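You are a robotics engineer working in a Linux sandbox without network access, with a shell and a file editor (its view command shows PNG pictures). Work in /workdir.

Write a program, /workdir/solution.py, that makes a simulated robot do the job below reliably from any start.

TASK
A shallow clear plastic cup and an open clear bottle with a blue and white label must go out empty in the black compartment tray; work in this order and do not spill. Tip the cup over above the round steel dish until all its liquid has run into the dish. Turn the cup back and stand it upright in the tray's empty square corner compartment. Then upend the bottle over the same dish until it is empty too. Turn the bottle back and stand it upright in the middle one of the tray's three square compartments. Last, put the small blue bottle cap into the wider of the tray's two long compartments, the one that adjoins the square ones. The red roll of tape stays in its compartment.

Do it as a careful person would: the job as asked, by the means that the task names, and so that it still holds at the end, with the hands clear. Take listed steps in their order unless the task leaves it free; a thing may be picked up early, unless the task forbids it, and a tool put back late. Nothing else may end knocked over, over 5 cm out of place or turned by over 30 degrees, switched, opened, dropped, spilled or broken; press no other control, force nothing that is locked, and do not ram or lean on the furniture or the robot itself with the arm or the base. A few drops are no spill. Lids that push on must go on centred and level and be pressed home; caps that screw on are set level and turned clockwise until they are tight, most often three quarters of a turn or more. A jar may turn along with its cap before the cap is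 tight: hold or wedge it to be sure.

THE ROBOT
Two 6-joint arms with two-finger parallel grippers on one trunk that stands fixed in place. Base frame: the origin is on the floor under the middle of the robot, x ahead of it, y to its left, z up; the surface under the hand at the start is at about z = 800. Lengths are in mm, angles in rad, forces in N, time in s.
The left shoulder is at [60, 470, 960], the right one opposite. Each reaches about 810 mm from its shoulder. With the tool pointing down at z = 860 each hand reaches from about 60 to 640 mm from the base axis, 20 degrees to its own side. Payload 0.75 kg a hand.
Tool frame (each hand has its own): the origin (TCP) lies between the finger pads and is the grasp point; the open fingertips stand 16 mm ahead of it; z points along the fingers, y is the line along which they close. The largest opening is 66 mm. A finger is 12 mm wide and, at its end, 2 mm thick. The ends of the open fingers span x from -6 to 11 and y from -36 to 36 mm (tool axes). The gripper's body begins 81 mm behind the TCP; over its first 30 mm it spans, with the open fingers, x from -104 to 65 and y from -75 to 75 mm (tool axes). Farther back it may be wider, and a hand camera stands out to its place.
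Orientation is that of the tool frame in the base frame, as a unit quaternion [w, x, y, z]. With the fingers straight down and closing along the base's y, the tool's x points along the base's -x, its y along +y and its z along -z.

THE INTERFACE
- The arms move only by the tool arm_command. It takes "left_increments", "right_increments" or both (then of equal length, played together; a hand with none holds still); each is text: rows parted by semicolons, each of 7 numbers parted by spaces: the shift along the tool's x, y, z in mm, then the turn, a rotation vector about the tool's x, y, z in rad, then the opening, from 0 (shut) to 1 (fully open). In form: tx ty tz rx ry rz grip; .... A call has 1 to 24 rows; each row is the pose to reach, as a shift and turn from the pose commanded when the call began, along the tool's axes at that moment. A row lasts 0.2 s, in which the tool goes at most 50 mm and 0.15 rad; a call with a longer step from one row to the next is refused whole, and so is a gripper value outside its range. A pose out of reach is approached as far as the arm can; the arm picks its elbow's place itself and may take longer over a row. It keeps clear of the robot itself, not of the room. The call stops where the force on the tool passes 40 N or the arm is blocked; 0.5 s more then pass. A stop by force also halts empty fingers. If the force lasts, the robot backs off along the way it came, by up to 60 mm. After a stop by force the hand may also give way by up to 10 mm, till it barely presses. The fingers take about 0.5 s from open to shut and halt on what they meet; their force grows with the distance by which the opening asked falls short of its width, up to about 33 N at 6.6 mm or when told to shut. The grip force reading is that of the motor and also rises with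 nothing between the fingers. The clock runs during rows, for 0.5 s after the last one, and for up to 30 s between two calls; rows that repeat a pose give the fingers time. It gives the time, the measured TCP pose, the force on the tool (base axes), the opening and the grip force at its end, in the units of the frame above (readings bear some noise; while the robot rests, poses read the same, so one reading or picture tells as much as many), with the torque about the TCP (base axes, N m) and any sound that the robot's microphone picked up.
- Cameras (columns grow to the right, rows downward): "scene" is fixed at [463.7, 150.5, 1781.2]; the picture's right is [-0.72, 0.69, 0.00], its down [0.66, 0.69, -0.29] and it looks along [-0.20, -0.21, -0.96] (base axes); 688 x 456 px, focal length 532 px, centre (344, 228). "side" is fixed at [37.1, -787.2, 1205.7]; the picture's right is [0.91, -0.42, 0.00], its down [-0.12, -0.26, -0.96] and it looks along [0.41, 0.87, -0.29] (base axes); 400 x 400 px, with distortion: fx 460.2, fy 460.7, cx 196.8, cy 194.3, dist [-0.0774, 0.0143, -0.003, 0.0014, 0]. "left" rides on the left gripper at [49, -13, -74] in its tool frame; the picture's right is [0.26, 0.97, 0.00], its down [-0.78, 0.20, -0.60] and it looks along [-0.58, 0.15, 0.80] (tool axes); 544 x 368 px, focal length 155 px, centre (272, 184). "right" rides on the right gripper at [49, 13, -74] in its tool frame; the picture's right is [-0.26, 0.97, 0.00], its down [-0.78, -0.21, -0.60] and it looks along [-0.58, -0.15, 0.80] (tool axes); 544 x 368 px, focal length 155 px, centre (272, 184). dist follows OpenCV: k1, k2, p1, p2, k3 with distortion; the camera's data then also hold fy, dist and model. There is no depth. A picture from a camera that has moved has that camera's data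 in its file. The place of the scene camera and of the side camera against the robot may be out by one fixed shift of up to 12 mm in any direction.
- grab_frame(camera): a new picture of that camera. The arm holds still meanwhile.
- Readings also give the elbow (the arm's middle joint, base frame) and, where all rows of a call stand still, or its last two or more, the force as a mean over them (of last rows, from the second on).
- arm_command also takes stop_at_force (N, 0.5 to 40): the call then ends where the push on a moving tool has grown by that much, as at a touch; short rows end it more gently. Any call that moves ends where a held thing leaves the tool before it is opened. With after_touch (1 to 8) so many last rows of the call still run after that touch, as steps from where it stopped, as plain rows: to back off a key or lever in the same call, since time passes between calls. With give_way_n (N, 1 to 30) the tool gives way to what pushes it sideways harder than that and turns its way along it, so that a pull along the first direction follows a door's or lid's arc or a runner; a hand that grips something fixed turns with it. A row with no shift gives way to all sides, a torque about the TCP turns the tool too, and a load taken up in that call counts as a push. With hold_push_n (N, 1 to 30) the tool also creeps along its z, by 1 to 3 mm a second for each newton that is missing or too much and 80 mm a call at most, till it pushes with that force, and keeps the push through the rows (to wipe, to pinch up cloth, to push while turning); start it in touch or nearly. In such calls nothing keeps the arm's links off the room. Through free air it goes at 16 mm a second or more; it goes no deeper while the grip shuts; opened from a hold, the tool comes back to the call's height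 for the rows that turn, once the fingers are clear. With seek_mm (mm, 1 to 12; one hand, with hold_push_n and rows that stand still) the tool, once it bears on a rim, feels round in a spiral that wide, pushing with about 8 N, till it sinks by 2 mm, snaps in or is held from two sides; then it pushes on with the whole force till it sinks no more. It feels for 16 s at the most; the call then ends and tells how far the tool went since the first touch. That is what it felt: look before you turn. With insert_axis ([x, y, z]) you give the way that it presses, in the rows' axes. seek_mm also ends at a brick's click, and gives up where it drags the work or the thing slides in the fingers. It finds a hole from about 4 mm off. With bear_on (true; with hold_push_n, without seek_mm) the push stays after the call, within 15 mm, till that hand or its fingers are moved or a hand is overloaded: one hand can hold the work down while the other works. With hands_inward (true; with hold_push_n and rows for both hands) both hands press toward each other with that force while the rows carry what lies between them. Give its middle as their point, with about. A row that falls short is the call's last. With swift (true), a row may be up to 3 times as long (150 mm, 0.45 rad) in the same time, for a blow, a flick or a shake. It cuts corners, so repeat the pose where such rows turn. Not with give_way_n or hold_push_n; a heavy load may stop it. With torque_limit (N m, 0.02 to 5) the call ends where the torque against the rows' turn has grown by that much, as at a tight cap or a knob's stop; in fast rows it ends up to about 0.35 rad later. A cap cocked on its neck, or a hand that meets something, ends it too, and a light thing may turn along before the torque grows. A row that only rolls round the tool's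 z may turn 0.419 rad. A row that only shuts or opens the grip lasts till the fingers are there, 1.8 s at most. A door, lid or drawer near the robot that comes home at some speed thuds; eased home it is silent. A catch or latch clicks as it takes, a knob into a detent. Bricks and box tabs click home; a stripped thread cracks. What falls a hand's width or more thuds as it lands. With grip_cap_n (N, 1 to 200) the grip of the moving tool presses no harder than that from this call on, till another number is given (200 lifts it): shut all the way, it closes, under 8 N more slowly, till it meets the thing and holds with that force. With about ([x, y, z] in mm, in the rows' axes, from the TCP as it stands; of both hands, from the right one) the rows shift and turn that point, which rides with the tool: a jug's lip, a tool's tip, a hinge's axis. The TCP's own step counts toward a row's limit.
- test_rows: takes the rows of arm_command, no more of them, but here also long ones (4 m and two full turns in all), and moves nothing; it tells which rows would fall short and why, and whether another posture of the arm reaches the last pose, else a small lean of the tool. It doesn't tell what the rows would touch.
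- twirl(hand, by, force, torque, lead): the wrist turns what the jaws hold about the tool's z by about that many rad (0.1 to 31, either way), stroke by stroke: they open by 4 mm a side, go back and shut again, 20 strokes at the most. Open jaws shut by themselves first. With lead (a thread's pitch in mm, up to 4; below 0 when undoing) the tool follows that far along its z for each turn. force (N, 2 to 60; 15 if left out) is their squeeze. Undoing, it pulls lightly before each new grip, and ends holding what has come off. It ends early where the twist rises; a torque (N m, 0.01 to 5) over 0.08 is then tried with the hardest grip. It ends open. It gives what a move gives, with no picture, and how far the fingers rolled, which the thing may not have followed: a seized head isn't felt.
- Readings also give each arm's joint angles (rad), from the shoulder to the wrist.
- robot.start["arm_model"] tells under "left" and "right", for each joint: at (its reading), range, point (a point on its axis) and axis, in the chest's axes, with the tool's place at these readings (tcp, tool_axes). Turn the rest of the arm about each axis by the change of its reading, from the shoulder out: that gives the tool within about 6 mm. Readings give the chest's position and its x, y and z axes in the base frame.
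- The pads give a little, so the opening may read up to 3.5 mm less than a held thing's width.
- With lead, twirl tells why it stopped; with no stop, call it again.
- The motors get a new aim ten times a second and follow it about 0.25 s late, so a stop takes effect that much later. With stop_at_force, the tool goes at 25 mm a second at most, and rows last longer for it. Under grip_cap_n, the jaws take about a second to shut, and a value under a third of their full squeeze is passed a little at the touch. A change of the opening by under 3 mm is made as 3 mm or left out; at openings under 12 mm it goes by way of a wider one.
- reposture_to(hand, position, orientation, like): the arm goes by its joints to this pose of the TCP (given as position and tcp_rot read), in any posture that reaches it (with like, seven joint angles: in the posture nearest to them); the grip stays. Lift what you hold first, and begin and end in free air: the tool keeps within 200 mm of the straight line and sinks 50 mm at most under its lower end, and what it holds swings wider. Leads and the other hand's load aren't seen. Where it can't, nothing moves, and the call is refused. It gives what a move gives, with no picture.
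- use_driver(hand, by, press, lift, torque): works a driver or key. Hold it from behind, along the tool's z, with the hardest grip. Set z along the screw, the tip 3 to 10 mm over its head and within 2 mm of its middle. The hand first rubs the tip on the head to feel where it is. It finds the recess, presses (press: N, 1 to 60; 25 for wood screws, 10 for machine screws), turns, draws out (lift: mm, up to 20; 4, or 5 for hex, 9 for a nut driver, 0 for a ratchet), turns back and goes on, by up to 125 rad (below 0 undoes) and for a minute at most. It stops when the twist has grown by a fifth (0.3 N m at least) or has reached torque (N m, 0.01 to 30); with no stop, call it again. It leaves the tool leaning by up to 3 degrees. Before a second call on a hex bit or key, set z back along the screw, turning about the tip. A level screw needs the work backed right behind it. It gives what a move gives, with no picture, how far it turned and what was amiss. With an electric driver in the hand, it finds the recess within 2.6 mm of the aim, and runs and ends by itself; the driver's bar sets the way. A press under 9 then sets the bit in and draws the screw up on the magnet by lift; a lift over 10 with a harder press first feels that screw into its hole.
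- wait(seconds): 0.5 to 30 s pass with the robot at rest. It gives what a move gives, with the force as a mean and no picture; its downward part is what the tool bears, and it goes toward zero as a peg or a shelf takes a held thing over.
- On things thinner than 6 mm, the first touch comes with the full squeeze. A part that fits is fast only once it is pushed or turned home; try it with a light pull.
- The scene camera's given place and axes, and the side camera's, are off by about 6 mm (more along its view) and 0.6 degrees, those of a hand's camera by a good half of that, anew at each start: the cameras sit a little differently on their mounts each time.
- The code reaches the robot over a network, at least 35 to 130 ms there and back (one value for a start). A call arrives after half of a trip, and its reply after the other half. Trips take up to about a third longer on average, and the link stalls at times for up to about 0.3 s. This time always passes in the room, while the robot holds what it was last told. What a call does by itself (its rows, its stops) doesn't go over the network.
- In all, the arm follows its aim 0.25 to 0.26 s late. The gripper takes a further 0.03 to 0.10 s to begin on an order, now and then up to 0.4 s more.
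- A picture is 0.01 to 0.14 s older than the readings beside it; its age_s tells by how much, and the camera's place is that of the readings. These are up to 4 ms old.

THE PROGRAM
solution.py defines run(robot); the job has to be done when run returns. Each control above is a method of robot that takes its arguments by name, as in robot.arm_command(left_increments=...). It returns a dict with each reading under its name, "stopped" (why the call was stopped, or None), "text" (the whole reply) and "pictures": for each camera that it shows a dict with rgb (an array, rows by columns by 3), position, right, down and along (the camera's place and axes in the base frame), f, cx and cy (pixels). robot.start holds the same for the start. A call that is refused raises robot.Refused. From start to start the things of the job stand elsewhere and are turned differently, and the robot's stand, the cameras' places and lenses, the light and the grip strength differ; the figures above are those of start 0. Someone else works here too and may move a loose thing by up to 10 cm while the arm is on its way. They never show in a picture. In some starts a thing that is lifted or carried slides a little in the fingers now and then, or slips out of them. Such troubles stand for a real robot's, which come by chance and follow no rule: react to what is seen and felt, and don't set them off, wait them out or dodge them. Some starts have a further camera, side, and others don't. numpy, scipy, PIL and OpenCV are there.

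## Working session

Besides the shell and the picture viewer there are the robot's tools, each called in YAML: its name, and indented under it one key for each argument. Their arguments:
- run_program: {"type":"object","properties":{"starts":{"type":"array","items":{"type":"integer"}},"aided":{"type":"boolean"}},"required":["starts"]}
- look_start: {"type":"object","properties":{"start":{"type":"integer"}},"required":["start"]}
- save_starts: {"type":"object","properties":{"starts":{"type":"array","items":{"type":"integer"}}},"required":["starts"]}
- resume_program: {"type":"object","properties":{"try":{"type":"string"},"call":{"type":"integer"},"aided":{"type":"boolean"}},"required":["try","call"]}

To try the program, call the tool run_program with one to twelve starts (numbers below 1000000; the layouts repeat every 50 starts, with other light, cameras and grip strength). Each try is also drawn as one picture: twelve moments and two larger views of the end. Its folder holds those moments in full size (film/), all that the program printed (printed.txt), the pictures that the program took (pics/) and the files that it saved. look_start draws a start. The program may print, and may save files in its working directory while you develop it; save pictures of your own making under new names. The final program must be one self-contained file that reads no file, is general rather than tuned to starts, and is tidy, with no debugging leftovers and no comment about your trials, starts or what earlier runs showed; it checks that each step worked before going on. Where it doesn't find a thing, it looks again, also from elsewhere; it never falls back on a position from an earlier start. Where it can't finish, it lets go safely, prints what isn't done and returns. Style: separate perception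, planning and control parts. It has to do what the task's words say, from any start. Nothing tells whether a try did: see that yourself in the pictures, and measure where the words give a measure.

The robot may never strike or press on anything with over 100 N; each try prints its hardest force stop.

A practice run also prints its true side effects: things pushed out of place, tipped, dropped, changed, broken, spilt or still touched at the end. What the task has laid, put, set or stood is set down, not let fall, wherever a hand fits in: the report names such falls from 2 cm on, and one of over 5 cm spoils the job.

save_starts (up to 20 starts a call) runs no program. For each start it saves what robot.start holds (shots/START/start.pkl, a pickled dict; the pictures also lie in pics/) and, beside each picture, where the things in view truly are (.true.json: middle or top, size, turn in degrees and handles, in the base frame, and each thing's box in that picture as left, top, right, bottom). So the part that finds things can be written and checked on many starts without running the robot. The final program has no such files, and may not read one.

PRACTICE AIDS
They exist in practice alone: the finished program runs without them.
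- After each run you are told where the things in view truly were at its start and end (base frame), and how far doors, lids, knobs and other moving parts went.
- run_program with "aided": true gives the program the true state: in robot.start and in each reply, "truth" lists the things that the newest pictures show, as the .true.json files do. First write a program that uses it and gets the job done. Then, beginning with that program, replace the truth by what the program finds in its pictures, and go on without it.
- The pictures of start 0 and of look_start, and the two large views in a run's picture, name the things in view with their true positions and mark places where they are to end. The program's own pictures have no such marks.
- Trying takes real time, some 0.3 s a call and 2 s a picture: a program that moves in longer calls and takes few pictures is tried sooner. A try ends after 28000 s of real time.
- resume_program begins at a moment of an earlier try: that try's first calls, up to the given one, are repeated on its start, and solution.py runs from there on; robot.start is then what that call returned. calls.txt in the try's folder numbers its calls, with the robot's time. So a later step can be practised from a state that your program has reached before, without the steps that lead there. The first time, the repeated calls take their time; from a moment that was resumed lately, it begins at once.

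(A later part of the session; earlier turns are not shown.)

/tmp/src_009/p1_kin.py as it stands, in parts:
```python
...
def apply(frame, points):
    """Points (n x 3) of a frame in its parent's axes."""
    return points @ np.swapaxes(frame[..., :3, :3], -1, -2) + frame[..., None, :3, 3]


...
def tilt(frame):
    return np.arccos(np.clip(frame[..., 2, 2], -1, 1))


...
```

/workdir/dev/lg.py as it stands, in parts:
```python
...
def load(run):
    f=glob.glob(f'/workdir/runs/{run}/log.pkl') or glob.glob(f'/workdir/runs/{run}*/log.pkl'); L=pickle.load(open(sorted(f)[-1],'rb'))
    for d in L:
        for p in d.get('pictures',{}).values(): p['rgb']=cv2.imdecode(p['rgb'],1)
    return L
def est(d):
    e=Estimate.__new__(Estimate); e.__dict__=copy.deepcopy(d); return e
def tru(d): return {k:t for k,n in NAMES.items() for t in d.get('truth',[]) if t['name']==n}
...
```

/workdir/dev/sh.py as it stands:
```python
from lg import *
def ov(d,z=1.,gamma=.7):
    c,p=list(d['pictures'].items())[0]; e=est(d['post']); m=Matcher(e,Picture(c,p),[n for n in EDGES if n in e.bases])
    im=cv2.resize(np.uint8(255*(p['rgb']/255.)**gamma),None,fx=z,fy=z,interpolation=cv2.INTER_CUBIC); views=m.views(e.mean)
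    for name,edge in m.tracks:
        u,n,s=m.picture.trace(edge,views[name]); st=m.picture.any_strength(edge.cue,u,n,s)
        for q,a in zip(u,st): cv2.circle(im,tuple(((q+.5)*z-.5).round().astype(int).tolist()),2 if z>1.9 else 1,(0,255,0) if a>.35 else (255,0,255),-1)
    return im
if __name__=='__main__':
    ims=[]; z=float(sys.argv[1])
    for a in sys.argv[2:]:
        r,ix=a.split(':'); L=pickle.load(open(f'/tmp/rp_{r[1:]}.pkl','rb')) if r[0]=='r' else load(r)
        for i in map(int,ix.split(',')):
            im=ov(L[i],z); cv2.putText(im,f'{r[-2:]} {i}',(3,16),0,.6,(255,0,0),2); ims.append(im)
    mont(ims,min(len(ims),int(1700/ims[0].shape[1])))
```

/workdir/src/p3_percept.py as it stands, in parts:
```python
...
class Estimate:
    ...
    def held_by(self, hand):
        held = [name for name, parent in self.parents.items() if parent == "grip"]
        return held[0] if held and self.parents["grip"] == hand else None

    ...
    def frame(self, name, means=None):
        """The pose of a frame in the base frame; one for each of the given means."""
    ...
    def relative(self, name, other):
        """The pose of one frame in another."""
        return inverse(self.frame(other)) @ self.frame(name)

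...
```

run_program:
  starts: [14,15,16,17,18,19,20,21,22,23]
  aided: true

```text
start 14: the program ran to its end; ended at 324 s after 164 calls; force stops 0; side effects: none; picture: runs/011_start14/film.png
truly, at the start (base frame, mm): clear scrap cup middle [277.0, 292.0, 816.0], turned 147.0 degrees; steel dish middle [278.0, 23.0, 818.0], turned -168.0 degrees; tray top [297.0, -106.0, 804.0], turned -90.0 degrees; alcohol bottle middle [416.0, 130.0, 874.0], turned 5.0 degrees; tray top [297.0, -180.0, 804.0], turned -90.0 degrees; lid middle [440.0, 60.0, 808.0], turned -90.0 degrees; tray top [356.0, -180.0, 804.0], turned -90.0 degrees; parts tray middle [335.0, -180.0, 817.0], turned -90.0 degrees; insulating tape middle [297.0, -254.0, 813.0], turned -90.0 degrees; flight battery middle [535.0, 100.0, 814.0], turned -90.0 degrees; blue battery plug middle [535.0, -29.0, 804.0], turned 0.0 degrees; red lead of the blue battery middle [546.0, 25.0, 804.0]; black lead of the blue battery middle [556.0, 25.0, 803.0]; arming switch middle [529.0, 320.0, 840.0], slid to 0.0 (shut 0.0, open 10.0); right tricopter motor middle [610.0, -229.0, 822.0], turned to -0.0 degrees (shut 0.0, open 360.0); pitch stick middle [573.0, 317.0, 851.0], turned to 0.0 degrees (shut -26.0, open 26.0)
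truly, at the end (base frame, mm): clear scrap cup middle [296.0, -103.0, 822.0], turned -51.0 degrees; steel dish middle [278.0, 23.0, 818.0], turned -168.0 degrees; tray top [297.0, -104.0, 804.0], turned -90.0 degrees; alcohol bottle middle [300.0, -174.0, 878.0], turned -16.0 degrees; tray top [297.0, -178.0, 804.0], turned -90.0 degrees; lid middle [355.0, -225.0, 812.0], turned 36.0 degrees; tray top [356.0, -178.0, 804.0], turned -90.0 degrees; tail tricopter motor middle [577.0, -483.0, 866.0], turned to -0.0 degrees (shut 0.0, open 360.0); beeper switch middle [529.0, 410.0, 840.0], slid to 0.0 (shut 0.0, open 10.0); throttle stick middle [564.0, 403.0, 849.0], turned to -26.0 degrees (shut -26.0, open 26.0); stubby screwdriver middle [410.0, 620.0, 816.0], turned -110.0 degrees; circuit board middle [515.0, 530.0, 804.0], turned -90.0 degrees; arming switch middle [529.0, 320.0, 840.0], slid to 0.0 (shut 0.0, open 10.0); radio power switch middle [577.0, 365.0, 840.0], slid to 0.0 (shut 0.0, open 10.0); flight battery middle [440.0, -660.0, 814.0], turned -90.0 degrees; marker pen middle [280.0, 660.0, 809.0], turned -80.0 degrees
truly, parts that move: arming switch slides from 0 (shut) to 10 (open) mm: 0 at the start, 0 to 0 on the way, 0 at the end; right tricopter motor turns from 0 (shut) to 360 (open) degrees: -0 at the start, -0 to -0 on the way, -0 at the end; pitch stick turns from -26 (shut) to 26 (open) degrees: 0 at the start, 0 to 0 on the way, 0 at the end; tail tricopter motor turns from 0 (shut) to 360 (open) degrees: -0 at the start, -0 to -0 on the way, -0 at the end; beeper switch slides from 0 (shut) to 10 (open) mm: 0 at the start, 0 to 0 on the way, 0 at the end; throttle stick turns from -26 (shut) to 26 (open) degrees: -26 at the start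, -26 to -26 on the way, -26 at the end; radio power switch slides from 0 (shut) to 10 (open) mm: 0 at the start, 0 to 0 on the way, 0 at the end; front left motor turns from 0 (shut) to 360 (open) degrees: -0 at the start, -0 to -0 on the way, -0 at the end
Done.

start 15: the program ran to its end; ended at 300 s after 152 calls; force stops 0; side effects: none; picture: runs/011_start15/film.png
truly, at the start (base frame, mm): clear scrap cup middle [290.0, 275.0, 816.0], turned 86.0 degrees; steel dish middle [285.0, 25.0, 818.0], turned 71.0 degrees; tray top [297.0, -106.0, 804.0], turned -90.0 degrees; alcohol bottle middle [408.0, 155.0, 874.0], turned -175.0 degrees; tray top [297.0, -180.0, 804.0], turned -90.0 degrees; lid middle [440.0, 60.0, 808.0], turned -90.0 degrees; tray top [356.0, -180.0, 804.0], turned -90.0 degrees; parts tray middle [335.0, -180.0, 817.0], turned -90.0 degrees; insulating tape middle [297.0, -254.0, 813.0], turned -90.0 degrees; flight battery middle [535.0, 100.0, 814.0], turned -90.0 degrees; blue battery plug middle [535.0, -29.0, 804.0], turned 0.0 degrees; red lead of the blue battery middle [546.0, 25.0, 804.0]; black lead of the blue battery middle [556.0, 25.0, 803.0]; pitch stick middle [573.0, 317.0, 851.0], turned to 0.0 degrees (shut -26.0, open 26.0); right tricopter motor middle [610.0, -229.0, 822.0], turned to -0.0 degrees (shut 0.0, open 360.0)
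truly, at the end (base frame, mm): clear scrap cup middle [296.0, -105.0, 822.0], turned -77.0 degrees; steel dish middle [285.0, 25.0, 818.0], turned 71.0 degrees; tray top [297.0, -106.0, 804.0], turned -90.0 degrees; alcohol bottle middle [297.0, -181.0, 878.0], turned 150.0 degrees; tray top [297.0, -180.0, 804.0], turned -90.0 degrees; lid middle [358.0, -240.0, 812.0], turned 36.0 degrees; tray top [356.0, -180.0, 804.0], turned -90.0 degrees; tail tricopter motor middle [577.0, -483.0, 866.0], turned to -0.0 degrees (shut 0.0, open 360.0); throttle stick middle [564.0, 403.0, 849.0], turned to -26.0 degrees (shut -26.0, open 26.0); stubby screwdriver middle [410.0, 620.0, 816.0], turned -110.0 degrees; circuit board middle [515.0, 530.0, 804.0], turned -90.0 degrees; flight battery middle [440.0, -660.0, 814.0], turned -90.0 degrees; clockwise spare propeller middle [340.0, -660.0, 803.0], turned -78.0 degrees; pitch stick middle [573.0, 317.0, 851.0], turned to 0.0 degrees (shut -26.0, open 26.0); marker pen middle [280.0, 660.0, 809.0], turned -80.0 degrees; radio transmitter middle [569.0, 360.0, 818.0], turned -90.0 degrees
truly, parts that move: pitch stick turns from -26 (shut) to 26 (open) degrees: 0 at the start, 0 to 0 on the way, 0 at the end; right tricopter motor turns from 0 (shut) to 360 (open) degrees: -0 at the start, -0 to -0 on the way, -0 at the end; throttle stick turns from -26 (shut) to 26 (open) degrees: -26 at the start, -26 to -26 on the way, -26 at the end; arming switch slides from 0 (shut) to 10 (open) mm: 0 at the start, 0 to 0 on the way, 0 at the end; radio power switch slides from 0 (shut) to 10 (open) mm: 0 at the start, 0 to 0 on the way, 0 at the end; tail tricopter motor turns from 0 (shut) to 360 (open) degrees: -0 at the start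, -0 to -0 on the way, -0 at the end; flight camera turns from 0 (shut) to 50 (open) degrees: 17 at the start, 17 to 17 on the way, 17 at the end; front left motor turns from 0 (shut) to 360 (open) degrees: -0 at the start, -0 to -0 on the way, -0 at the end
Done.

start 16: the program ran to its end; ended at 351 s after 198 calls; force stops 0; side effects: none; picture: runs/011_start16/film.png
truly, at the start (base frame, mm): clear scrap cup middle [333.0, 325.0, 816.0], turned 64.0 degrees; steel dish middle [326.0, 145.0, 818.0], turned -53.0 degrees; tray top [347.0, -56.0, 804.0], turned -90.0 degrees; alcohol bottle middle [461.0, 208.0, 874.0], turned -69.0 degrees; tray top [347.0, -130.0, 804.0], turned -90.0 degrees; lid middle [490.0, 110.0, 808.0], turned -90.0 degrees; tray top [406.0, -130.0, 804.0], turned -90.0 degrees; parts tray middle [385.0, -130.0, 817.0], turned -90.0 degrees; insulating tape middle [347.0, -204.0, 813.0], turned -90.0 degrees; blue battery plug middle [585.0, 21.0, 804.0], turned 0.0 degrees; arming switch middle [579.0, 370.0, 840.0], slid to 0.0 (shut 0.0, open 10.0)
truly, at the end (base frame, mm): clear scrap cup middle [347.0, -52.0, 822.0], turned -103.0 degrees; steel dish middle [326.0, 145.0, 818.0], turned -53.0 degrees; tray top [348.0, -54.0, 804.0], turned -90.0 degrees; alcohol bottle middle [349.0, -129.0, 878.0], turned -99.0 degrees; tray top [348.0, -128.0, 804.0], turned -90.0 degrees; lid middle [405.0, -200.0, 812.0], turned 10.0 degrees; tray top [407.0, -128.0, 804.0], turned -90.0 degrees; clockwise spare propeller middle [390.0, -610.0, 803.0], turned -78.0 degrees; anticlockwise spare propeller middle [330.0, -610.0, 803.0], turned -96.0 degrees; flight battery middle [490.0, -610.0, 814.0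], turned -90.0 degrees; tail tricopter motor middle [627.0, -433.0, 866.0], turned to -0.0 degrees (shut 0.0, open 360.0); arming switch middle [579.0, 370.0, 840.0], slid to 0.0 (shut 0.0, open 10.0); stubby screwdriver middle [460.0, 670.0, 816.0], turned -110.0 degrees; circuit board middle [565.0, 580.0, 804.0], turned -90.0 degrees; radio transmitter middle [619.0, 410.0, 818.0], turned -90.0 degrees; marker pen middle [330.0, 710.0, 809.0], turned -80.0 degrees
truly, parts that move: arming switch slides from 0 (shut) to 10 (open) mm: 0 at the start, 0 to 0 on the way, 0 at the end; tail tricopter motor turns from 0 (shut) to 360 (open) degrees: -0 at the start, -0 to -0 on the way, -0 at the end; throttle stick turns from -26 (shut) to 26 (open) degrees: -26 at the start, -26 to -26 on the way, -26 at the end; pitch stick turns from -26 (shut) to 26 (open) degrees: 0 at the start, 0 to 0 on the way, 0 at the end; right tricopter motor turns from 0 (shut) to 360 (open) degrees: -0 at the start, -0 to -0 on the way, -0 at the end; beeper switch slides from 0 (shut) to 10 (open) mm: 0 at the start, 0 to 0 on the way, 0 at the end; radio power switch slides from 0 (shut) to 10 (open) mm: 0 at the start, 0 to 0 on the way, 0 at the end; flight camera turns from 0 (shut) to 50 (open) degrees: 17 at the start, 17 to 17 on the way, 17 at the end
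Done.

start 17: the program ran to its end; ended at 377 s after 195 calls; force stops 0; side effects: none; picture: runs/011_start17/film.png
truly, at the start (base frame, mm): clear scrap cup middle [291.0, 257.0, 816.0], turned 24.0 degrees; steel dish middle [358.0, 68.0, 818.0], turned 104.0 degrees; tray top [297.0, -56.0, 804.0], turned -90.0 degrees; alcohol bottle middle [465.0, 279.0, 874.0], turned 71.0 degrees; tray top [297.0, -130.0, 804.0], turned -90.0 degrees; lid middle [440.0, 110.0, 808.0], turned -90.0 degrees; tray top [356.0, -130.0, 804.0], turned -90.0 degrees; parts tray middle [335.0, -130.0, 817.0], turned -90.0 degrees; insulating tape middle [297.0, -204.0, 813.0], turned -90.0 degrees; arming switch middle [529.0, 370.0, 840.0], slid to 0.0 (shut 0.0, open 10.0); pitch stick middle [573.0, 367.0, 851.0], turned to 0.0 degrees (shut -26.0, open 26.0); flight battery middle [535.0, 150.0, 814.0], turned -90.0 degrees; blue battery plug middle [535.0, 22.0, 804.0], turned 0.0 degrees; radio power switch middle [577.0, 415.0, 840.0], slid to 0.0 (shut 0.0, open 10.0); throttle stick middle [564.0, 453.0, 849.0], turned to -26.0 degrees (shut -26.0, open 26.0); radio transmitter middle [569.0, 410.0, 818.0], turned -90.0 degrees
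truly, at the end (base frame, mm): clear scrap cup middle [297.0, -53.0, 824.0], turned -177.0 degrees; steel dish middle [358.0, 68.0, 818.0], turned 104.0 degrees; tray top [297.0, -55.0, 804.0], turned -90.0 degrees; alcohol bottle middle [296.0, -126.0, 878.0], turned 42.0 degrees; tray top [297.0, -129.0, 804.0], turned -90.0 degrees; lid middle [353.0, -189.0, 812.0], turned -52.0 degrees; tray top [356.0, -129.0, 804.0], turned -90.0 degrees; throttle stick middle [564.0, 453.0, 849.0], turned to -26.0 degrees (shut -26.0, open 26.0); tail tricopter motor middle [577.0, -433.0, 866.0], turned to -0.0 degrees (shut 0.0, open 360.0); arming switch middle [529.0, 370.0, 840.0], slid to 0.0 (shut 0.0, open 10.0); flight battery middle [440.0, -610.0, 814.0], turned -90.0 degrees; radio power switch middle [577.0, 415.0, 840.0], slid to 0.0 (shut 0.0, open 10.0); pitch stick middle [573.0, 367.0, 851.0], turned to 0.0 degrees (shut -26.0, open 26.0); clockwise spare propeller middle [340.0, -610.0, 803.0], turned -78.0 degrees; anticlockwise spare propeller middle [280.0, -610.0, 803.0], turned -96.0 degrees; radio transmitter middle [569.0, 410.0, 818.0], turned -90.0 degrees
truly, parts that move: arming switch slides from 0 (shut) to 10 (open) mm: 0 at the start, 0 to 0 on the way, 0 at the end; pitch stick turns from -26 (shut) to 26 (open) degrees: 0 at the start, 0 to 0 on the way, 0 at the end; radio power switch slides from 0 (shut) to 10 (open) mm: 0 at the start, 0 to 0 on the way, 0 at the end; throttle stick turns from -26 (shut) to 26 (open) degrees: -26 at the start, -26 to -26 on the way, -26 at the end; tail tricopter motor turns from 0 (shut) to 360 (open) degrees: -0 at the start, -0 to -0 on the way, -0 at the end; right tricopter motor turns from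 0 (shut) to 360 (open) degrees: -0 at the start, -0 to -0 on the way, -0 at the end; beeper switch slides from 0 (shut) to 10 (open) mm: 0 at the start, 0 to 0 on the way, 0 at the end; front left motor turns from 0 (shut) to 360 (open) degrees: -0 at the start, -0 to -0 on the way, -0 at the end
cap: neither hand can bring the cap to the tray
cap: neither hand can bring the cap to the tray
cap: neither hand can bring the cap to the tray
cap: neither hand can bring the cap to the tray
cap: neither hand can bring the cap to the tray
cap: neither hand can bring the cap to the tray
cap: neither hand can bring the cap to the tray
cap: neither hand can bring the cap to the tray
cap: neither hand can bring the cap to the tray
cap: neither hand can bring the cap to the tray
Not done: put the cap in its compartment.

start 18: the program ran to its end; ended at 331 s after 173 calls; force stops 0; side effects: none; picture: runs/011_start18/film.png
truly, at the start (base frame, mm): clear scrap cup middle [302.0, 283.0, 816.0], turned -43.0 degrees; steel dish middle [296.0, 36.0, 818.0], turned -84.0 degrees; tray top [297.0, -106.0, 804.0], turned -90.0 degrees; alcohol bottle middle [326.0, 144.0, 874.0], turned 51.0 degrees; tray top [297.0, -180.0, 804.0], turned -90.0 degrees; lid middle [440.0, 60.0, 808.0], turned -90.0 degrees; tray top [356.0, -180.0, 804.0], turned -90.0 degrees; parts tray middle [335.0, -180.0, 817.0], turned -90.0 degrees; insulating tape middle [297.0, -254.0, 813.0], turned -90.0 degrees; blue battery plug middle [535.0, -29.0, 804.0], turned 0.0 degrees; flight battery middle [535.0, 100.0, 814.0], turned -90.0 degrees; red lead of the blue battery middle [546.0, 25.0, 804.0]; black lead of the blue battery middle [556.0, 25.0, 803.0]
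truly, at the end (base frame, mm): clear scrap cup middle [297.0, -103.0, 822.0], turned 77.0 degrees; steel dish middle [296.0, 36.0, 818.0], turned -84.0 degrees; tray top [298.0, -105.0, 804.0], turned -90.0 degrees; alcohol bottle middle [302.0, -175.0, 878.0], turned 25.0 degrees; tray top [298.0, -179.0, 804.0], turned -90.0 degrees; lid middle [356.0, -252.0, 812.0], turned 36.0 degrees; tray top [357.0, -179.0, 804.0], turned -90.0 degrees; tail tricopter motor middle [577.0, -483.0, 866.0], turned to -0.0 degrees (shut 0.0, open 360.0); stubby screwdriver middle [410.0, 620.0, 816.0], turned -110.0 degrees; circuit board middle [515.0, 530.0, 804.0], turned -90.0 degrees; flight battery middle [440.0, -660.0, 814.0], turned -90.0 degrees; clockwise spare propeller middle [340.0, -660.0, 803.0], turned -78.0 degrees; anticlockwise spare propeller middle [280.0, -660.0, 803.0], turned -96.0 degrees; pitch stick middle [573.0, 317.0, 851.0], turned to 0.0 degrees (shut -26.0, open 26.0); marker pen middle [280.0, 660.0, 809.0], turned -80.0 degrees; radio transmitter middle [569.0, 360.0, 818.0], turned -90.0 degrees
truly, parts that move: tail tricopter motor turns from 0 (shut) to 360 (open) degrees: -0 at the start, -0 to -0 on the way, -0 at the end; pitch stick turns from -26 (shut) to 26 (open) degrees: 0 at the start, 0 to 0 on the way, 0 at the end; arming switch slides from 0 (shut) to 10 (open) mm: 0 at the start, 0 to 0 on the way, 0 at the end; right tricopter motor turns from 0 (shut) to 360 (open) degrees: -0 at the start, -0 to -0 on the way, -0 at the end; front left motor turns from 0 (shut) to 360 (open) degrees: -0 at the start, -0 to -0 on the way, -0 at the end; throttle stick turns from -26 (shut) to 26 (open) degrees: -26 at the start, -26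 to -26 on the way, -26 at the end; flight camera turns from 0 (shut) to 50 (open) degrees: 17 at the start, 17 to 17 on the way, 17 at the end
Done.

start 19: the program ran to its end; ended at 303 s after 155 calls; force stops 0; side effects: none; picture: runs/011_start19/film.png
truly, at the start (base frame, mm): clear scrap cup middle [283.0, 216.0, 816.0], turned 59.0 degrees; steel dish middle [300.0, 61.0, 818.0], turned 3.0 degrees; tray top [297.0, -106.0, 804.0], turned -90.0 degrees; alcohol bottle middle [428.0, 167.0, 874.0], turned -35.0 degrees; tray top [297.0, -180.0, 804.0], turned -90.0 degrees; lid middle [440.0, 60.0, 808.0], turned -90.0 degrees; tray top [356.0, -180.0, 804.0], turned -90.0 degrees; parts tray middle [335.0, -180.0, 817.0], turned -90.0 degrees; insulating tape middle [297.0, -254.0, 813.0], turned -90.0 degrees; flight battery middle [535.0, 100.0, 814.0], turned -90.0 degrees; blue battery plug middle [535.0, -29.0, 804.0], turned 0.0 degrees; red lead of the blue battery middle [546.0, 25.0, 804.0]; black lead of the blue battery middle [556.0, 25.0, 803.0]; pitch stick middle [573.0, 317.0, 851.0], turned to 0.0 degrees (shut -26.0, open 26.0); right tricopter motor middle [610.0, -229.0, 822.0], turned to -0.0 degrees (shut 0.0, open 360.0)
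truly, at the end (base frame, mm): clear scrap cup middle [296.0, -104.0, 822.0], turned -128.0 degrees; steel dish middle [300.0, 61.0, 818.0], turned 3.0 degrees; tray top [297.0, -105.0, 804.0], turned -90.0 degrees; alcohol bottle middle [298.0, -182.0, 878.0], turned -60.0 degrees; tray top [297.0, -179.0, 804.0], turned -90.0 degrees; lid middle [356.0, -252.0, 812.0], turned 36.0 degrees; tray top [356.0, -179.0, 804.0], turned -90.0 degrees; tail tricopter motor middle [577.0, -483.0, 866.0], turned to -0.0 degrees (shut 0.0, open 360.0); throttle stick middle [564.0, 403.0, 849.0], turned to -26.0 degrees (shut -26.0, open 26.0); stubby screwdriver middle [410.0, 620.0, 816.0], turned -110.0 degrees; circuit board middle [515.0, 530.0, 804.0], turned -90.0 degrees; pitch stick middle [573.0, 317.0, 851.0], turned to 0.0 degrees (shut -26.0, open 26.0); flight battery middle [440.0, -660.0, 814.0], turned -90.0 degrees; radio transmitter middle [569.0, 360.0, 818.0], turned -90.0 degrees; clockwise spare propeller middle [340.0, -660.0, 803.0], turned -78.0 degrees; marker pen middle [280.0, 660.0, 809.0], turned -80.0 degrees
truly, parts that move: pitch stick turns from -26 (shut) to 26 (open) degrees: 0 at the start, 0 to 0 on the way, 0 at the end; right tricopter motor turns from 0 (shut) to 360 (open) degrees: -0 at the start, -0 to -0 on the way, -0 at the end; throttle stick turns from -26 (shut) to 26 (open) degrees: -26 at the start, -26 to -26 on the way, -26 at the end; arming switch slides from 0 (shut) to 10 (open) mm: 0 at the start, 0 to 0 on the way, 0 at the end; tail tricopter motor turns from 0 (shut) to 360 (open) degrees: -0 at the start, -0 to -0 on the way, -0 at the end; radio power switch slides from 0 (shut) to 10 (open) mm: 0 at the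 start, 0 to 0 on the way, 0 at the end; flight camera turns from 0 (shut) to 50 (open) degrees: 17 at the start, 17 to 17 on the way, 17 at the end; front left motor turns from 0 (shut) to 360 (open) degrees: -0 at the start, -0 to -0 on the way, -0 at the end
Done.

start 20: the program ran to its end; ended at 303 s after 151 calls; force stops 0; side effects: none; picture: runs/011_start20/film.png
truly, at the start (base frame, mm): clear scrap cup middle [448.0, 219.0, 816.0], turned 131.0 degrees; steel dish middle [331.0, 22.0, 818.0], turned 115.0 degrees; tray top [347.0, -156.0, 804.0], turned -90.0 degrees; alcohol bottle middle [497.0, 111.0, 874.0], turned -154.0 degrees; tray top [347.0, -230.0, 804.0], turned -90.0 degrees; lid middle [490.0, 10.0, 808.0], turned -90.0 degrees; tray top [406.0, -230.0, 804.0], turned -90.0 degrees; parts tray middle [385.0, -230.0, 817.0], turned -90.0 degrees; insulating tape middle [347.0, -304.0, 813.0], turned -90.0 degrees; flight battery middle [585.0, 50.0, 814.0], turned -90.0 degrees; blue battery plug middle [585.0, -78.0, 804.0], turned 0.0 degrees
truly, at the end (base frame, mm): clear scrap cup middle [348.0, -152.0, 824.0], turned -163.0 degrees; steel dish middle [331.0, 22.0, 818.0], turned 115.0 degrees; tray top [348.0, -154.0, 804.0], turned -90.0 degrees; alcohol bottle middle [351.0, -225.0, 878.0], turned 175.0 degrees; tray top [348.0, -228.0, 804.0], turned -90.0 degrees; lid middle [405.0, -287.0, 812.0], turned 42.0 degrees; tray top [407.0, -228.0, 804.0], turned -90.0 degrees; marker pen middle [330.0, 610.0, 809.0], turned -80.0 degrees; insulating tape middle [348.0, -302.0, 813.0], turned -90.0 degrees; tail tricopter motor middle [627.0, -533.0, 866.0], turned to -0.0 degrees (shut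 0.0, open 360.0); parts tray middle [386.0, -228.0, 817.0], turned -90.0 degrees; clockwise spare propeller middle [390.0, -710.0, 803.0], turned -78.0 degrees; anticlockwise spare propeller middle [330.0, -710.0, 803.0], turned -96.0 degrees; flight battery middle [490.0, -710.0, 814.0], turned -90.0 degrees; radio transmitter middle [619.0, 310.0, 818.0], turned -90.0 degrees; flight battery middle [590.0, -710.0, 814.0], turned -90.0 degrees
truly, parts that move: tail tricopter motor turns from 0 (shut) to 360 (open) degrees: -0 at the start, -0 to -0 on the way, -0 at the end; right tricopter motor turns from 0 (shut) to 360 (open) degrees: -0 at the start, -0 to -0 on the way, -0 at the end; arming switch slides from 0 (shut) to 10 (open) mm: 0 at the start, 0 to 0 on the way, 0 at the end; flight camera turns from 0 (shut) to 50 (open) degrees: 17 at the start, 17 to 17 on the way, 17 at the end; front left motor turns from 0 (shut) to 360 (open) degrees: -0 at the start, -0 to -0 on the way, -0 at the end; pitch stick turns from -26 (shut) to 26 (open) degrees: 0 at the start, 0 to 0 on the way, 0 at the end; beeper switch slides from 0 (shut) to 10 (open) mm: 0 at the start, 0 to 0 on the way, 0 at the end; throttle stick turns from -26 (shut) to 26 (open) degrees: -26 at the start, -26 to -26 on the way, -26 at the end
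Done.

start 21: the program ran to its end; ended at 355 s after 187 calls; force stops 0; side effects: none; picture: runs/011_start21/film.png
truly, at the start (base frame, mm): clear scrap cup middle [339.0, 211.0, 816.0], turned 164.0 degrees; steel dish middle [329.0, 25.0, 818.0], turned 24.0 degrees; tray top [347.0, -106.0, 804.0], turned -90.0 degrees; alcohol bottle middle [446.0, 213.0, 874.0], turned 26.0 degrees; tray top [347.0, -180.0, 804.0], turned -90.0 degrees; lid middle [490.0, 60.0, 808.0], turned -90.0 degrees; tray top [406.0, -180.0, 804.0], turned -90.0 degrees; parts tray middle [385.0, -180.0, 817.0], turned -90.0 degrees; insulating tape middle [347.0, -254.0, 813.0], turned -90.0 degrees; blue battery plug middle [585.0, -29.0, 804.0], turned 0.0 degrees; flight battery middle [585.0, 100.0, 814.0], turned -90.0 degrees; red lead of the blue battery middle [596.0, 25.0, 804.0]; black lead of the blue battery middle [606.0, 25.0, 803.0]; arming switch middle [579.0, 320.0, 840.0], slid to 0.0 (shut 0.0, open 10.0)
truly, at the end (base frame, mm): clear scrap cup middle [347.0, -100.0, 822.0], turned -26.0 degrees; steel dish middle [329.0, 25.0, 818.0], turned 24.0 degrees; tray top [348.0, -102.0, 804.0], turned -90.0 degrees; alcohol bottle middle [349.0, -176.0, 878.0], turned -6.0 degrees; tray top [348.0, -176.0, 804.0], turned -90.0 degrees; lid middle [407.0, -224.0, 812.0], turned 19.0 degrees; tray top [407.0, -176.0, 804.0], turned -90.0 degrees; stubby screwdriver middle [460.0, 620.0, 816.0], turned -110.0 degrees; tail tricopter motor middle [627.0, -483.0, 866.0], turned to -0.0 degrees (shut 0.0, open 360.0); marker pen middle [330.0, 660.0, 809.0], turned -80.0 degrees; throttle stick middle [614.0, 403.0, 849.0], turned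 to -26.0 degrees (shut -26.0, open 26.0); clockwise spare propeller middle [390.0, -660.0, 803.0], turned -78.0 degrees; anticlockwise spare propeller middle [330.0, -660.0, 803.0], turned -96.0 degrees; circuit board middle [565.0, 530.0, 804.0], turned -90.0 degrees; flight battery middle [490.0, -660.0, 814.0], turned -90.0 degrees; arming switch middle [579.0, 320.0, 840.0], slid to 0.0 (shut 0.0, open 10.0)
truly, parts that move: arming switch slides from 0 (shut) to 10 (open) mm: 0 at the start, 0 to 0 on the way, 0 at the end; tail tricopter motor turns from 0 (shut) to 360 (open) degrees: -0 at the start, -0 to -0 on the way, -0 at the end; throttle stick turns from -26 (shut) to 26 (open) degrees: -26 at the start, -26 to -26 on the way, -26 at the end; pitch stick turns from -26 (shut) to 26 (open) degrees: 0 at the start, 0 to 0 on the way, 0 at the end; right tricopter motor turns from 0 (shut) to 360 (open) degrees: -0 at the start, -0 to -0 on the way, -0 at the end; beeper switch slides from 0 (shut) to 10 (open) mm: 0 at the start, 0 to 0 on the way, 0 at the end; radio power switch slides from 0 (shut) to 10 (open) mm: 0 at the start, 0 to 0 on the way, 0 at the end; front left motor turns from 0 (shut) to 360 (open) degrees: -0 at the start, -0 to -0 on the way, -0 at the end
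Done.

start 22: the program ran to its end; ended at 382 s after 194 calls; force stops 0; side effects: none; picture: runs/011_start22/film.png
truly, at the start (base frame, mm): clear scrap cup middle [364.0, 222.0, 816.0], turned 44.0 degrees; steel dish middle [355.0, 0.0, 818.0], turned -90.0 degrees; tray top [297.0, -106.0, 804.0], turned -90.0 degrees; alcohol bottle middle [304.0, 93.0, 874.0], turned 90.0 degrees; tray top [297.0, -180.0, 804.0], turned -90.0 degrees; lid middle [440.0, 60.0, 808.0], turned -90.0 degrees; tray top [356.0, -180.0, 804.0], turned -90.0 degrees; parts tray middle [335.0, -180.0, 817.0], turned -90.0 degrees; insulating tape middle [297.0, -254.0, 813.0], turned -90.0 degrees; blue battery plug middle [535.0, -29.0, 804.0], turned 0.0 degrees; flight battery middle [535.0, 100.0, 814.0], turned -90.0 degrees; red lead of the blue battery middle [546.0, 25.0, 804.0]; black lead of the blue battery middle [556.0, 25.0, 803.0]; right tricopter motor middle [610.0, -229.0, 822.0], turned to -0.0 degrees (shut 0.0, open 360.0)
truly, at the end (base frame, mm): clear scrap cup middle [298.0, -103.0, 822.0], turned -155.0 degrees; steel dish middle [355.0, 0.0, 818.0], turned -90.0 degrees; tray top [300.0, -104.0, 804.0], turned -91.0 degrees; alcohol bottle middle [301.0, -175.0, 878.0], turned 63.0 degrees; tray top [299.0, -178.0, 804.0], turned -91.0 degrees; lid middle [356.0, -239.0, 812.0], turned 31.0 degrees; tray top [358.0, -179.0, 804.0], turned -91.0 degrees; tail tricopter motor middle [577.0, -483.0, 866.0], turned to -0.0 degrees (shut 0.0, open 360.0); throttle stick middle [564.0, 403.0, 849.0], turned to -26.0 degrees (shut -26.0, open 26.0); stubby screwdriver middle [410.0, 620.0, 816.0], turned -110.0 degrees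; circuit board middle [515.0, 530.0, 804.0], turned -90.0 degrees; flight battery middle [440.0, -660.0, 814.0], turned -90.0 degrees; marker pen middle [280.0, 660.0, 809.0], turned -80.0 degrees; pitch stick middle [573.0, 317.0, 851.0], turned to 0.0 degrees (shut -26.0, open 26.0); clockwise spare propeller middle [340.0, -660.0, 803.0], turned -78.0 degrees; radio transmitter middle [569.0, 360.0, 818.0], turned -90.0 degrees
truly, parts that move: right tricopter motor turns from 0 (shut) to 360 (open) degrees: -0 at the start, -0 to -0 on the way, -0 at the end; tail tricopter motor turns from 0 (shut) to 360 (open) degrees: -0 at the start, -0 to -0 on the way, -0 at the end; throttle stick turns from -26 (shut) to 26 (open) degrees: -26 at the start, -26 to -26 on the way, -26 at the end; pitch stick turns from -26 (shut) to 26 (open) degrees: 0 at the start, 0 to 0 on the way, 0 at the end; arming switch slides from 0 (shut) to 10 (open) mm: 0 at the start, 0 to 0 on the way, 0 at the end; radio power switch slides from 0 (shut) to 10 (open) mm: 0 at the start, 0 to 0 on the way, 0 at the end; flight camera turns from 0 (shut) to 50 (open) degrees: 17 at the start, 17 to 17 on the way, 17 at the end; beeper switch slides from 0 (shut) to 10 (open) mm: 0 at the start, 0 to 0 on the way, 0 at the end
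Done.

start 23: the program ran to its end; ended at 370 s after 207 calls; force stops 0; side effects: none; picture: runs/011_start23/film.png
truly, at the start (base frame, mm): clear scrap cup middle [366.0, 353.0, 816.0], turned -55.0 degrees; steel dish middle [326.0, 124.0, 818.0], turned -124.0 degrees; tray top [347.0, -56.0, 804.0], turned -90.0 degrees; alcohol bottle middle [501.0, 269.0, 874.0], turned -43.0 degrees; tray top [347.0, -130.0, 804.0], turned -90.0 degrees; lid middle [490.0, 110.0, 808.0], turned -90.0 degrees; tray top [406.0, -130.0, 804.0], turned -90.0 degrees; parts tray middle [385.0, -130.0, 817.0], turned -90.0 degrees; insulating tape middle [347.0, -204.0, 813.0], turned -90.0 degrees; flight battery middle [585.0, 150.0, 814.0], turned -90.0 degrees; pitch stick middle [623.0, 367.0, 851.0], turned to 0.0 degrees (shut -26.0, open 26.0); throttle stick middle [614.0, 453.0, 849.0], turned to -26.0 degrees (shut -26.0, open 26.0); radio transmitter middle [619.0, 410.0, 818.0], turned -90.0 degrees; red lead of the blue battery middle [596.0, 75.0, 804.0]; blue battery plug middle [585.0, 21.0, 804.0], turned 0.0 degrees; black lead of the blue battery middle [606.0, 75.0, 803.0]
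truly, at the end (base frame, mm): clear scrap cup middle [346.0, -53.0, 822.0], turned 129.0 degrees; steel dish middle [326.0, 124.0, 818.0], turned -124.0 degrees; tray top [347.0, -54.0, 804.0], turned -90.0 degrees; alcohol bottle middle [352.0, -132.0, 878.0], turned -83.0 degrees; tray top [348.0, -128.0, 804.0], turned -90.0 degrees; lid middle [403.0, -188.0, 812.0], turned 4.0 degrees; tray top [407.0, -128.0, 804.0], turned -90.0 degrees; clockwise spare propeller middle [390.0, -610.0, 803.0], turned -78.0 degrees; anticlockwise spare propeller middle [330.0, -610.0, 803.0], turned -96.0 degrees; flight battery middle [490.0, -610.0, 814.0], turned -90.0 degrees; tail tricopter motor middle [627.0, -433.0, 866.0], turned to -0.0 degrees (shut 0.0, open 360.0); throttle stick middle [614.0, 453.0, 849.0], turned to -26.0 degrees (shut -26.0, open 26.0); pitch stick middle [623.0, 367.0, 851.0], turned to 0.0 degrees (shut -26.0, open 26.0); stubby screwdriver middle [460.0, 670.0, 816.0], turned -110.0 degrees; circuit board middle [565.0, 580.0, 804.0], turned -90.0 degrees; radio transmitter middle [619.0, 410.0, 818.0], turned -90.0 degrees
truly, parts that move: pitch stick turns from -26 (shut) to 26 (open) degrees: 0 at the start, 0 to 0 on the way, 0 at the end; throttle stick turns from -26 (shut) to 26 (open) degrees: -26 at the start, -26 to -26 on the way, -26 at the end; tail tricopter motor turns from 0 (shut) to 360 (open) degrees: -0 at the start, -0 to -0 on the way, -0 at the end; radio power switch slides from 0 (shut) to 10 (open) mm: 0 at the start, 0 to 0 on the way, 0 at the end; beeper switch slides from 0 (shut) to 10 (open) mm: 0 at the start, 0 to 0 on the way, 0 at the end; right tricopter motor turns from 0 (shut) to 360 (open) degrees: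 -0 at the start, -0 to -0 on the way, -0 at the end; arming switch slides from 0 (shut) to 10 (open) mm: 0 at the start, 0 to 0 on the way, 0 at the end; front left motor turns from 0 (shut) to 360 (open) degrees: -0 at the start, -0 to -0 on the way, -0 at the end
Done.
```

```bash
cd /workdir/dev; export OMP_NUM_THREADS=1 OPENBLAS_NUM_THREADS=1; python tl.py 011 | sed 's/<[0-9]* TROUBLE neither hand can bring the cap to the tray> //g; s/start//'
```

```text
14 |14 cup l60 p0.86/115 let@64 -39,75,27t1 |71 cup r90 <83 MOVED tray[0 2 0]t0> |91 bottle r23 p2.88/139 let@143 -36,2,81t2 |152 cap r60 let@184 20,-47,16t3 || END -39,75,22t1 -35,4,78t0 20,-47,12t0
15 |14 cup l60 p0.97/115 let@57 -39,76,24t0 |64 cup r90 |84 bottle l23 p2.88/138 let@130 -39,1,81t1 |138 cap r60 let@170 21,-61,19t11 || END -39,75,22t1 -38,-1,78t0 23,-60,12t0
16 |14 cup l60 p0.83/115 let@60 -39,75,30t1 |67 cup r90 <77 MOVED tray[1 2 0]t0> |86 bottle l23 p2.89/138 let@134 -38,1,80t1 |142 cap l82 let@179 -10,180,9t3 |186 cap r74 let@223 19,-72,12t3 || END -39,76,22t2 -37,-1,78t0 19,-72,12t0
17 |14 cup l60 p0.76/115 let@63 -39,75,30t1 |70 cup r90 |89 bottle l23 p2.89/138 let@132 -37,2,80t2 |140 cap l74 let@167 121,156,8t2 |175 cap r60 let@213 17,-60,14t10 || END -38,76,24t2 -39,3,78t0 18,-60,12t0
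18 |14 cup l60 p0.97/115 let@71 -39,74,28t1 |78 cup r90 |102 bottle r23 p2.96/138 let@150 -36,3,79t1 |158 cap r60 let@194 19,-73,15t13 || END -39,76,22t1 -34,4,78t0 20,-73,12t0
19 |14 cup l60 p0.69/115 let@60 -39,74,29t1 |67 cup r90 |85 bottle l23 p2.89/139 let@129 -38,-1,83t1 |137 cap r60 let@170 21,-73,15t13 || END -39,75,22t1 -37,-3,78t0 21,-73,12t0
20 |14 cup l45 p0.91/115 let@59 -38,77,31t1 |66 cup r90 <76 MOVED tray[1 2 0]t0> |84 bottle r17 p2.86/138 let@129 -38,3,81t2 |138 cap r60 let@170 19,-60,14t9 || END -38,76,24t2 -35,3,78t0 19,-59,12t0
21 |14 cup l60 p0.7/115 let@62 -38,76,27t1 <63 MOVED tray[-1  2  0]t0> |69 cup r90 <80 MOVED tray[2 2 0]t0> |88 bottle l23 p2.89/139 let@132 -39,3,79t2 |140 cap l74 let@173 49,268,8t2 |180 cap r60 let@211 20,-48,18t12 || END -39,76,22t2 -37,0,78t0 21,-48,12t0
22 |14 cup l60 p2.81/103 let@59 -37,75,29t1 |66 cup r90 <79 MOVED tray[2 1 0]t0> |87 bottle r23 let@120 152,118,75t1 |127 bottle r23 p2.93/138 let@177 -37,1,81t1 |185 cap r67 let@218 20,-60,13t3 || END -40,75,22t0 -36,3,78t0 20,-60,12t0
23 |14 cup l60 p0.73/115 let@61 -39,74,28t1 |68 cup r90 <82 MOVED tray[0 2 0]t0> |91 bottle l23 p2.89/138 let@139 -36,-1,85t3 |147 cap l82 let@186 8,179,9t3 |194 cap r67 let@234 17,-60,13t3 || END -40,75,22t1 -34,-4,78t0 17,-60,12t0
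```

```bash
cd /workdir/dev; export OMP_NUM_THREADS=1 OPENBLAS_NUM_THREADS=1; cat > sl.py <<'E'
"""largest change of the held thing's pose in the tool frame between pictures"""
from lg import *
for r in sorted(glob.glob(f'/workdir/runs/{sys.argv[1]}*/log.pkl')):
    L=pickle.load(open(r,'rb')); out={}; prev=None
    for i,d in enumerate(L):
        if 'post' not in d: continue
        e=est(d['post']); h=e.parents.get('grip'); n=e.held_by(h) if h else None
        if not n: prev=None; continue
        if h not in d['pictures']: continue
        f=e.relative(n,h); c=apply(f,np.array([[0,0,{'bottle':75,'cup':16,'cap':8}[n]]]))[0]
        if prev is not None:
            dd,a=np.linalg.norm(c-prev[0]),np.degrees(np.arccos(min(1,f[:3,2]@prev[1]))); o=out.setdefault(n,[0,0,0,1]); 
            if dd+a/2>o[0]+o[1]/2: o[:3]=dd,a,i
            o[3]=min(o[3],d['match']['shares'].get(n,0))
        prev=c,f[:3,2]
    print(r.split('/')[-2][9:],*[f'{n} {o[0]:.1f}mm {o[1]:.0f}° @{o[2]} s{o[3]:.2f};' for n,o in out.items()])
E
python sl.py 011; python - <<'E'
from lg import *
L=load('011_start17')
for i in range(205,226):
    d=L[i]
    if 'post' in d: e=est(d['post']); f=e.relative('cap','tray'); print(i,list(d['pictures'])[0][0],f[:3,3].round(1),np.degrees(tilt(f)).round(),d['match']['shares'].get('cap'),d['match']['counts'].get('cap'))
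E
```

```text
14 cup 1.0mm 1° @41 s0.88; bottle 0.5mm 1° @122 s0.64; cap 1.2mm 3° @181 s0.71;
15 cup 4.4mm 2° @45 s0.84; bottle 2.5mm 3° @124 s0.58; cap 1.8mm 2° @163 s0.67;
16 cup 0.5mm 1° @41 s0.81; bottle 3.0mm 2° @131 s0.48; cap 1.6mm 1° @211 s0.67;
17 cup 0.9mm 1° @42 s0.90; bottle 1.7mm 2° @119 s0.66; cap 2.1mm 2° @202 s0.64;
18 cup 1.1mm 4° @54 s0.86; bottle 2.2mm 1° @138 s0.68; cap 3.4mm 5° @183 s0.58;
19 cup 1.0mm 1° @34 s0.76; bottle 4.7mm 2° @116 s0.52; cap 2.3mm 3° @160 s0.69;
20 cup 2.5mm 1° @41 s0.80; bottle 2.2mm 1° @109 s0.52; cap 1.2mm 2° @156 s0.80;
21 cup 1.0mm 2° @44 s0.84; bottle 0.7mm 0° @114 s0.60; cap 1.6mm 3° @199 s0.71;
22 cup 0.6mm 2° @35 s0.83; bottle 15.3mm 0° @106 s0.55; cap 1.8mm 1° @215 s0.62;
23 cup 1.2mm 1° @40 s0.83; bottle 1.8mm 1° @122 s0.50; cap 1.5mm 3° @221 s0.74;
206 r [ 21.4 -59.7  42.5] 6.0 0.7391304347826086 23
207 s [ 21.5 -59.7  42.5] 6.0 None None
209 r [ 21.2 -59.8  23. ] 7.0 0.6428571428571429 14
210 s [ 21.3 -59.8  23. ] 7.0 None None
215 r [ 19.  -61.1   9.7] 2.0 1.0 27
219 s [ 17.1 -61.6   7.7] 6.0 0.8387096774193549 31
220 s [ 16.3 -62.    7.4] 8.0 0.972972972972973 37
221 s [ 16.  -62.5   7.4] 10.0 1.0 38
222 s [ 15.7 -62.8   7.4] 12.0 1.0 38
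224 s [ 15.6 -63.    7.4] 13.0 1.0 39
```

```bash
cd /workdir/dev; export OMP_NUM_THREADS=1 OPENBLAS_NUM_THREADS=1; python - <<'E'
from lg import *
L=load('011_start22')
for i in range(98,178):
    d=L[i]; T=tru(d).get('bottle')
    if d['call']=='note':
        if not d['text'].startswith('amiss dish'): print(i,d['text'])
    elif 'post' in d:
        e=est(d['post'])
        if e.held_by('right'): f=e.relative('bottle','right'); print(i,list(d['pictures'])[0][0],f[:3,3].round(1),f[:3,2].round(2),'%.2f'%d['match']['shares'].get('bottle',0),'err',(apply(e.frame('bottle'),np.array([[0,0,74.]]))[0]-T['centre']).round() if T else '')
    elif i<122 and 'right_position' in d: print(i,'   t',round(d['t'],1),np.round(d['right_position']),d['right_finger_gap'],T and (T['centre'],T['tilt']))
E
python sh.py 1 011_start22:103,106,109
```

```text
99    t 168.1 [300. 100. 889.] 66.1 ([304.0, 93.0, 874.0], 0)
100    t 169.3 [302. 100. 894.] 66.1 ([304.0, 93.0, 874.0], 0)
101    t 170.5 [301.  99. 890.] 66.1 ([304.0, 93.0, 874.0], 0)
102    t 172.6 [301.  99. 890.] 51.6 ([304.0, 93.0, 874.0], 0)
103 gripped bottle 51.6
104 r [80.  -0.2 26.7] [-0.93 -0.01 -0.37] 0.82 err [ 3. -4.  1.]
105    t 175.4 [301.  99. 921.] 51.6 ([304.0, 93.0, 889.0], 3)
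106 r [93.4 -0.  34. ] [-0.93 -0.01 -0.37] 0.63 err [ 3. -2.  2.]
107 retry bottle 0.31 0.63
108    t 183.0 [486. -58. 950.] 51.6 ([489.0, -64.0, 918.0], 5)
109 r [94.3  1.3 32.2] [-0.93 -0.02 -0.36] 0.59 err [-0. -5.  1.]
110 s [93.5  2.3 35.8] [-0.91 -0.03 -0.42] 0.84 err [-2. -6.  1.]
111 goal bottle [ 4.9e+02 -7.0e+01  1.3e-01]
112    t 185.3 [491. -57. 950.] 51.6 ([493.0, -64.0, 918.0], 2)
113    t 186.5 [490. -56. 947.] 51.6 ([492.0, -63.0, 915.0], 2)
114 r [95.9  1.  35.4] [-0.91 -0.01 -0.41] 0.55 err [-2. -6. -1.]
115 s [93.8  2.2 40.5] [-0.89 -0.03 -0.46] 0.89 err [-1. -5. -1.]
116    t 189.1 [488. -57. 928.] 51.6 ([489.0, -65.0, 896.0], 2)
117 r [95.4  1.2 36.7] [-0.91 -0.01 -0.42] 0.63 err [-1. -6. -0.]
118    t 191.4 [490. -57. 907.] 51.6 ([491.0, -64.0, 875.0], 1)
120    t 193.5 [490. -57. 907.] 66.1 ([493.0, -64.0, 874.0], 0)
121    t 196.3 [ 443. -103.  906.] 66.1 ([493.0, -64.0, 874.0], 0)
127 errand bottle right 23.0
140 gripped bottle 51.3
141 r [80.1 -0.5 26.3] [-0.93  0.   -0.38] 0.84 err [ 0. -6. -1.]
143 r [80.  -0.6 26.7] [-0.92  0.   -0.38] 0.80 err [ 0. -7. -1.]
145 r [79.8 -0.1 26.9] [-0.92 -0.   -0.38] 0.77 err [ 2. -4. -0.]
146 s [78.9 -0.1 28.9] [-0.91 -0.   -0.41] 0.95 err [ 2. -4. -0.]
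147 pour bottle 2.93 138.39
154 r [78.6  1.2 20.7] [-0.94 -0.02 -0.34] 0.84 err [-0. -5. -0.]
155 tilt 141.43
159 r [78.5  0.7 20. ] [-0.94 -0.01 -0.35] 0.81 err [ 1. -4. -1.]
161 r [79.1  1.6 18.1] [-0.94 -0.02 -0.33] 0.57 err [-3. -4. -0.]
162 s [77.1  1.9 24.4] [-0.92 -0.03 -0.38] 0.84 err [-0. -3. -1.]
164 r [78.2  1.2 18.3] [-0.94 -0.02 -0.33] 0.67 err [-2. -5.  1.]
165 s [76.7  1.7 24.3] [-0.92 -0.03 -0.38] 0.78 err [-0. -2.  0.]
166 goal bottle [-38.5   0.    4. ]
170 r [77.9  0.6 19.3] [-0.94 -0.02 -0.34] 0.62 err [-1. -4.  1.]
171 s [76.7  1.6 24.7] [-0.92 -0.03 -0.38] 0.86 err [ 0. -3. -0.]
174 r [77.7 -0.5 21.1] [-0.94 -0.01 -0.35] 0.60 err [-1. -4.  0.]Traceback (most recent call last):
  File "/workdir/dev/sh.py", line 14, in <module>
    im=ov(L[i],z); cv2.putText(im,f'{r[-2:]} {i}',(3,16),0,.6,(255,0,0),2); ims.append(im)
  File "/workdir/dev/sh.py", line 3, in ov
    c,p=list(d['pictures'].items())[0]; e=est(d['post']); m=Matcher(e,Picture(c,p),[n for n in EDGES if n in e.bases])
             ~^^^^^^^^^^^^
KeyError: 'pictures'
```

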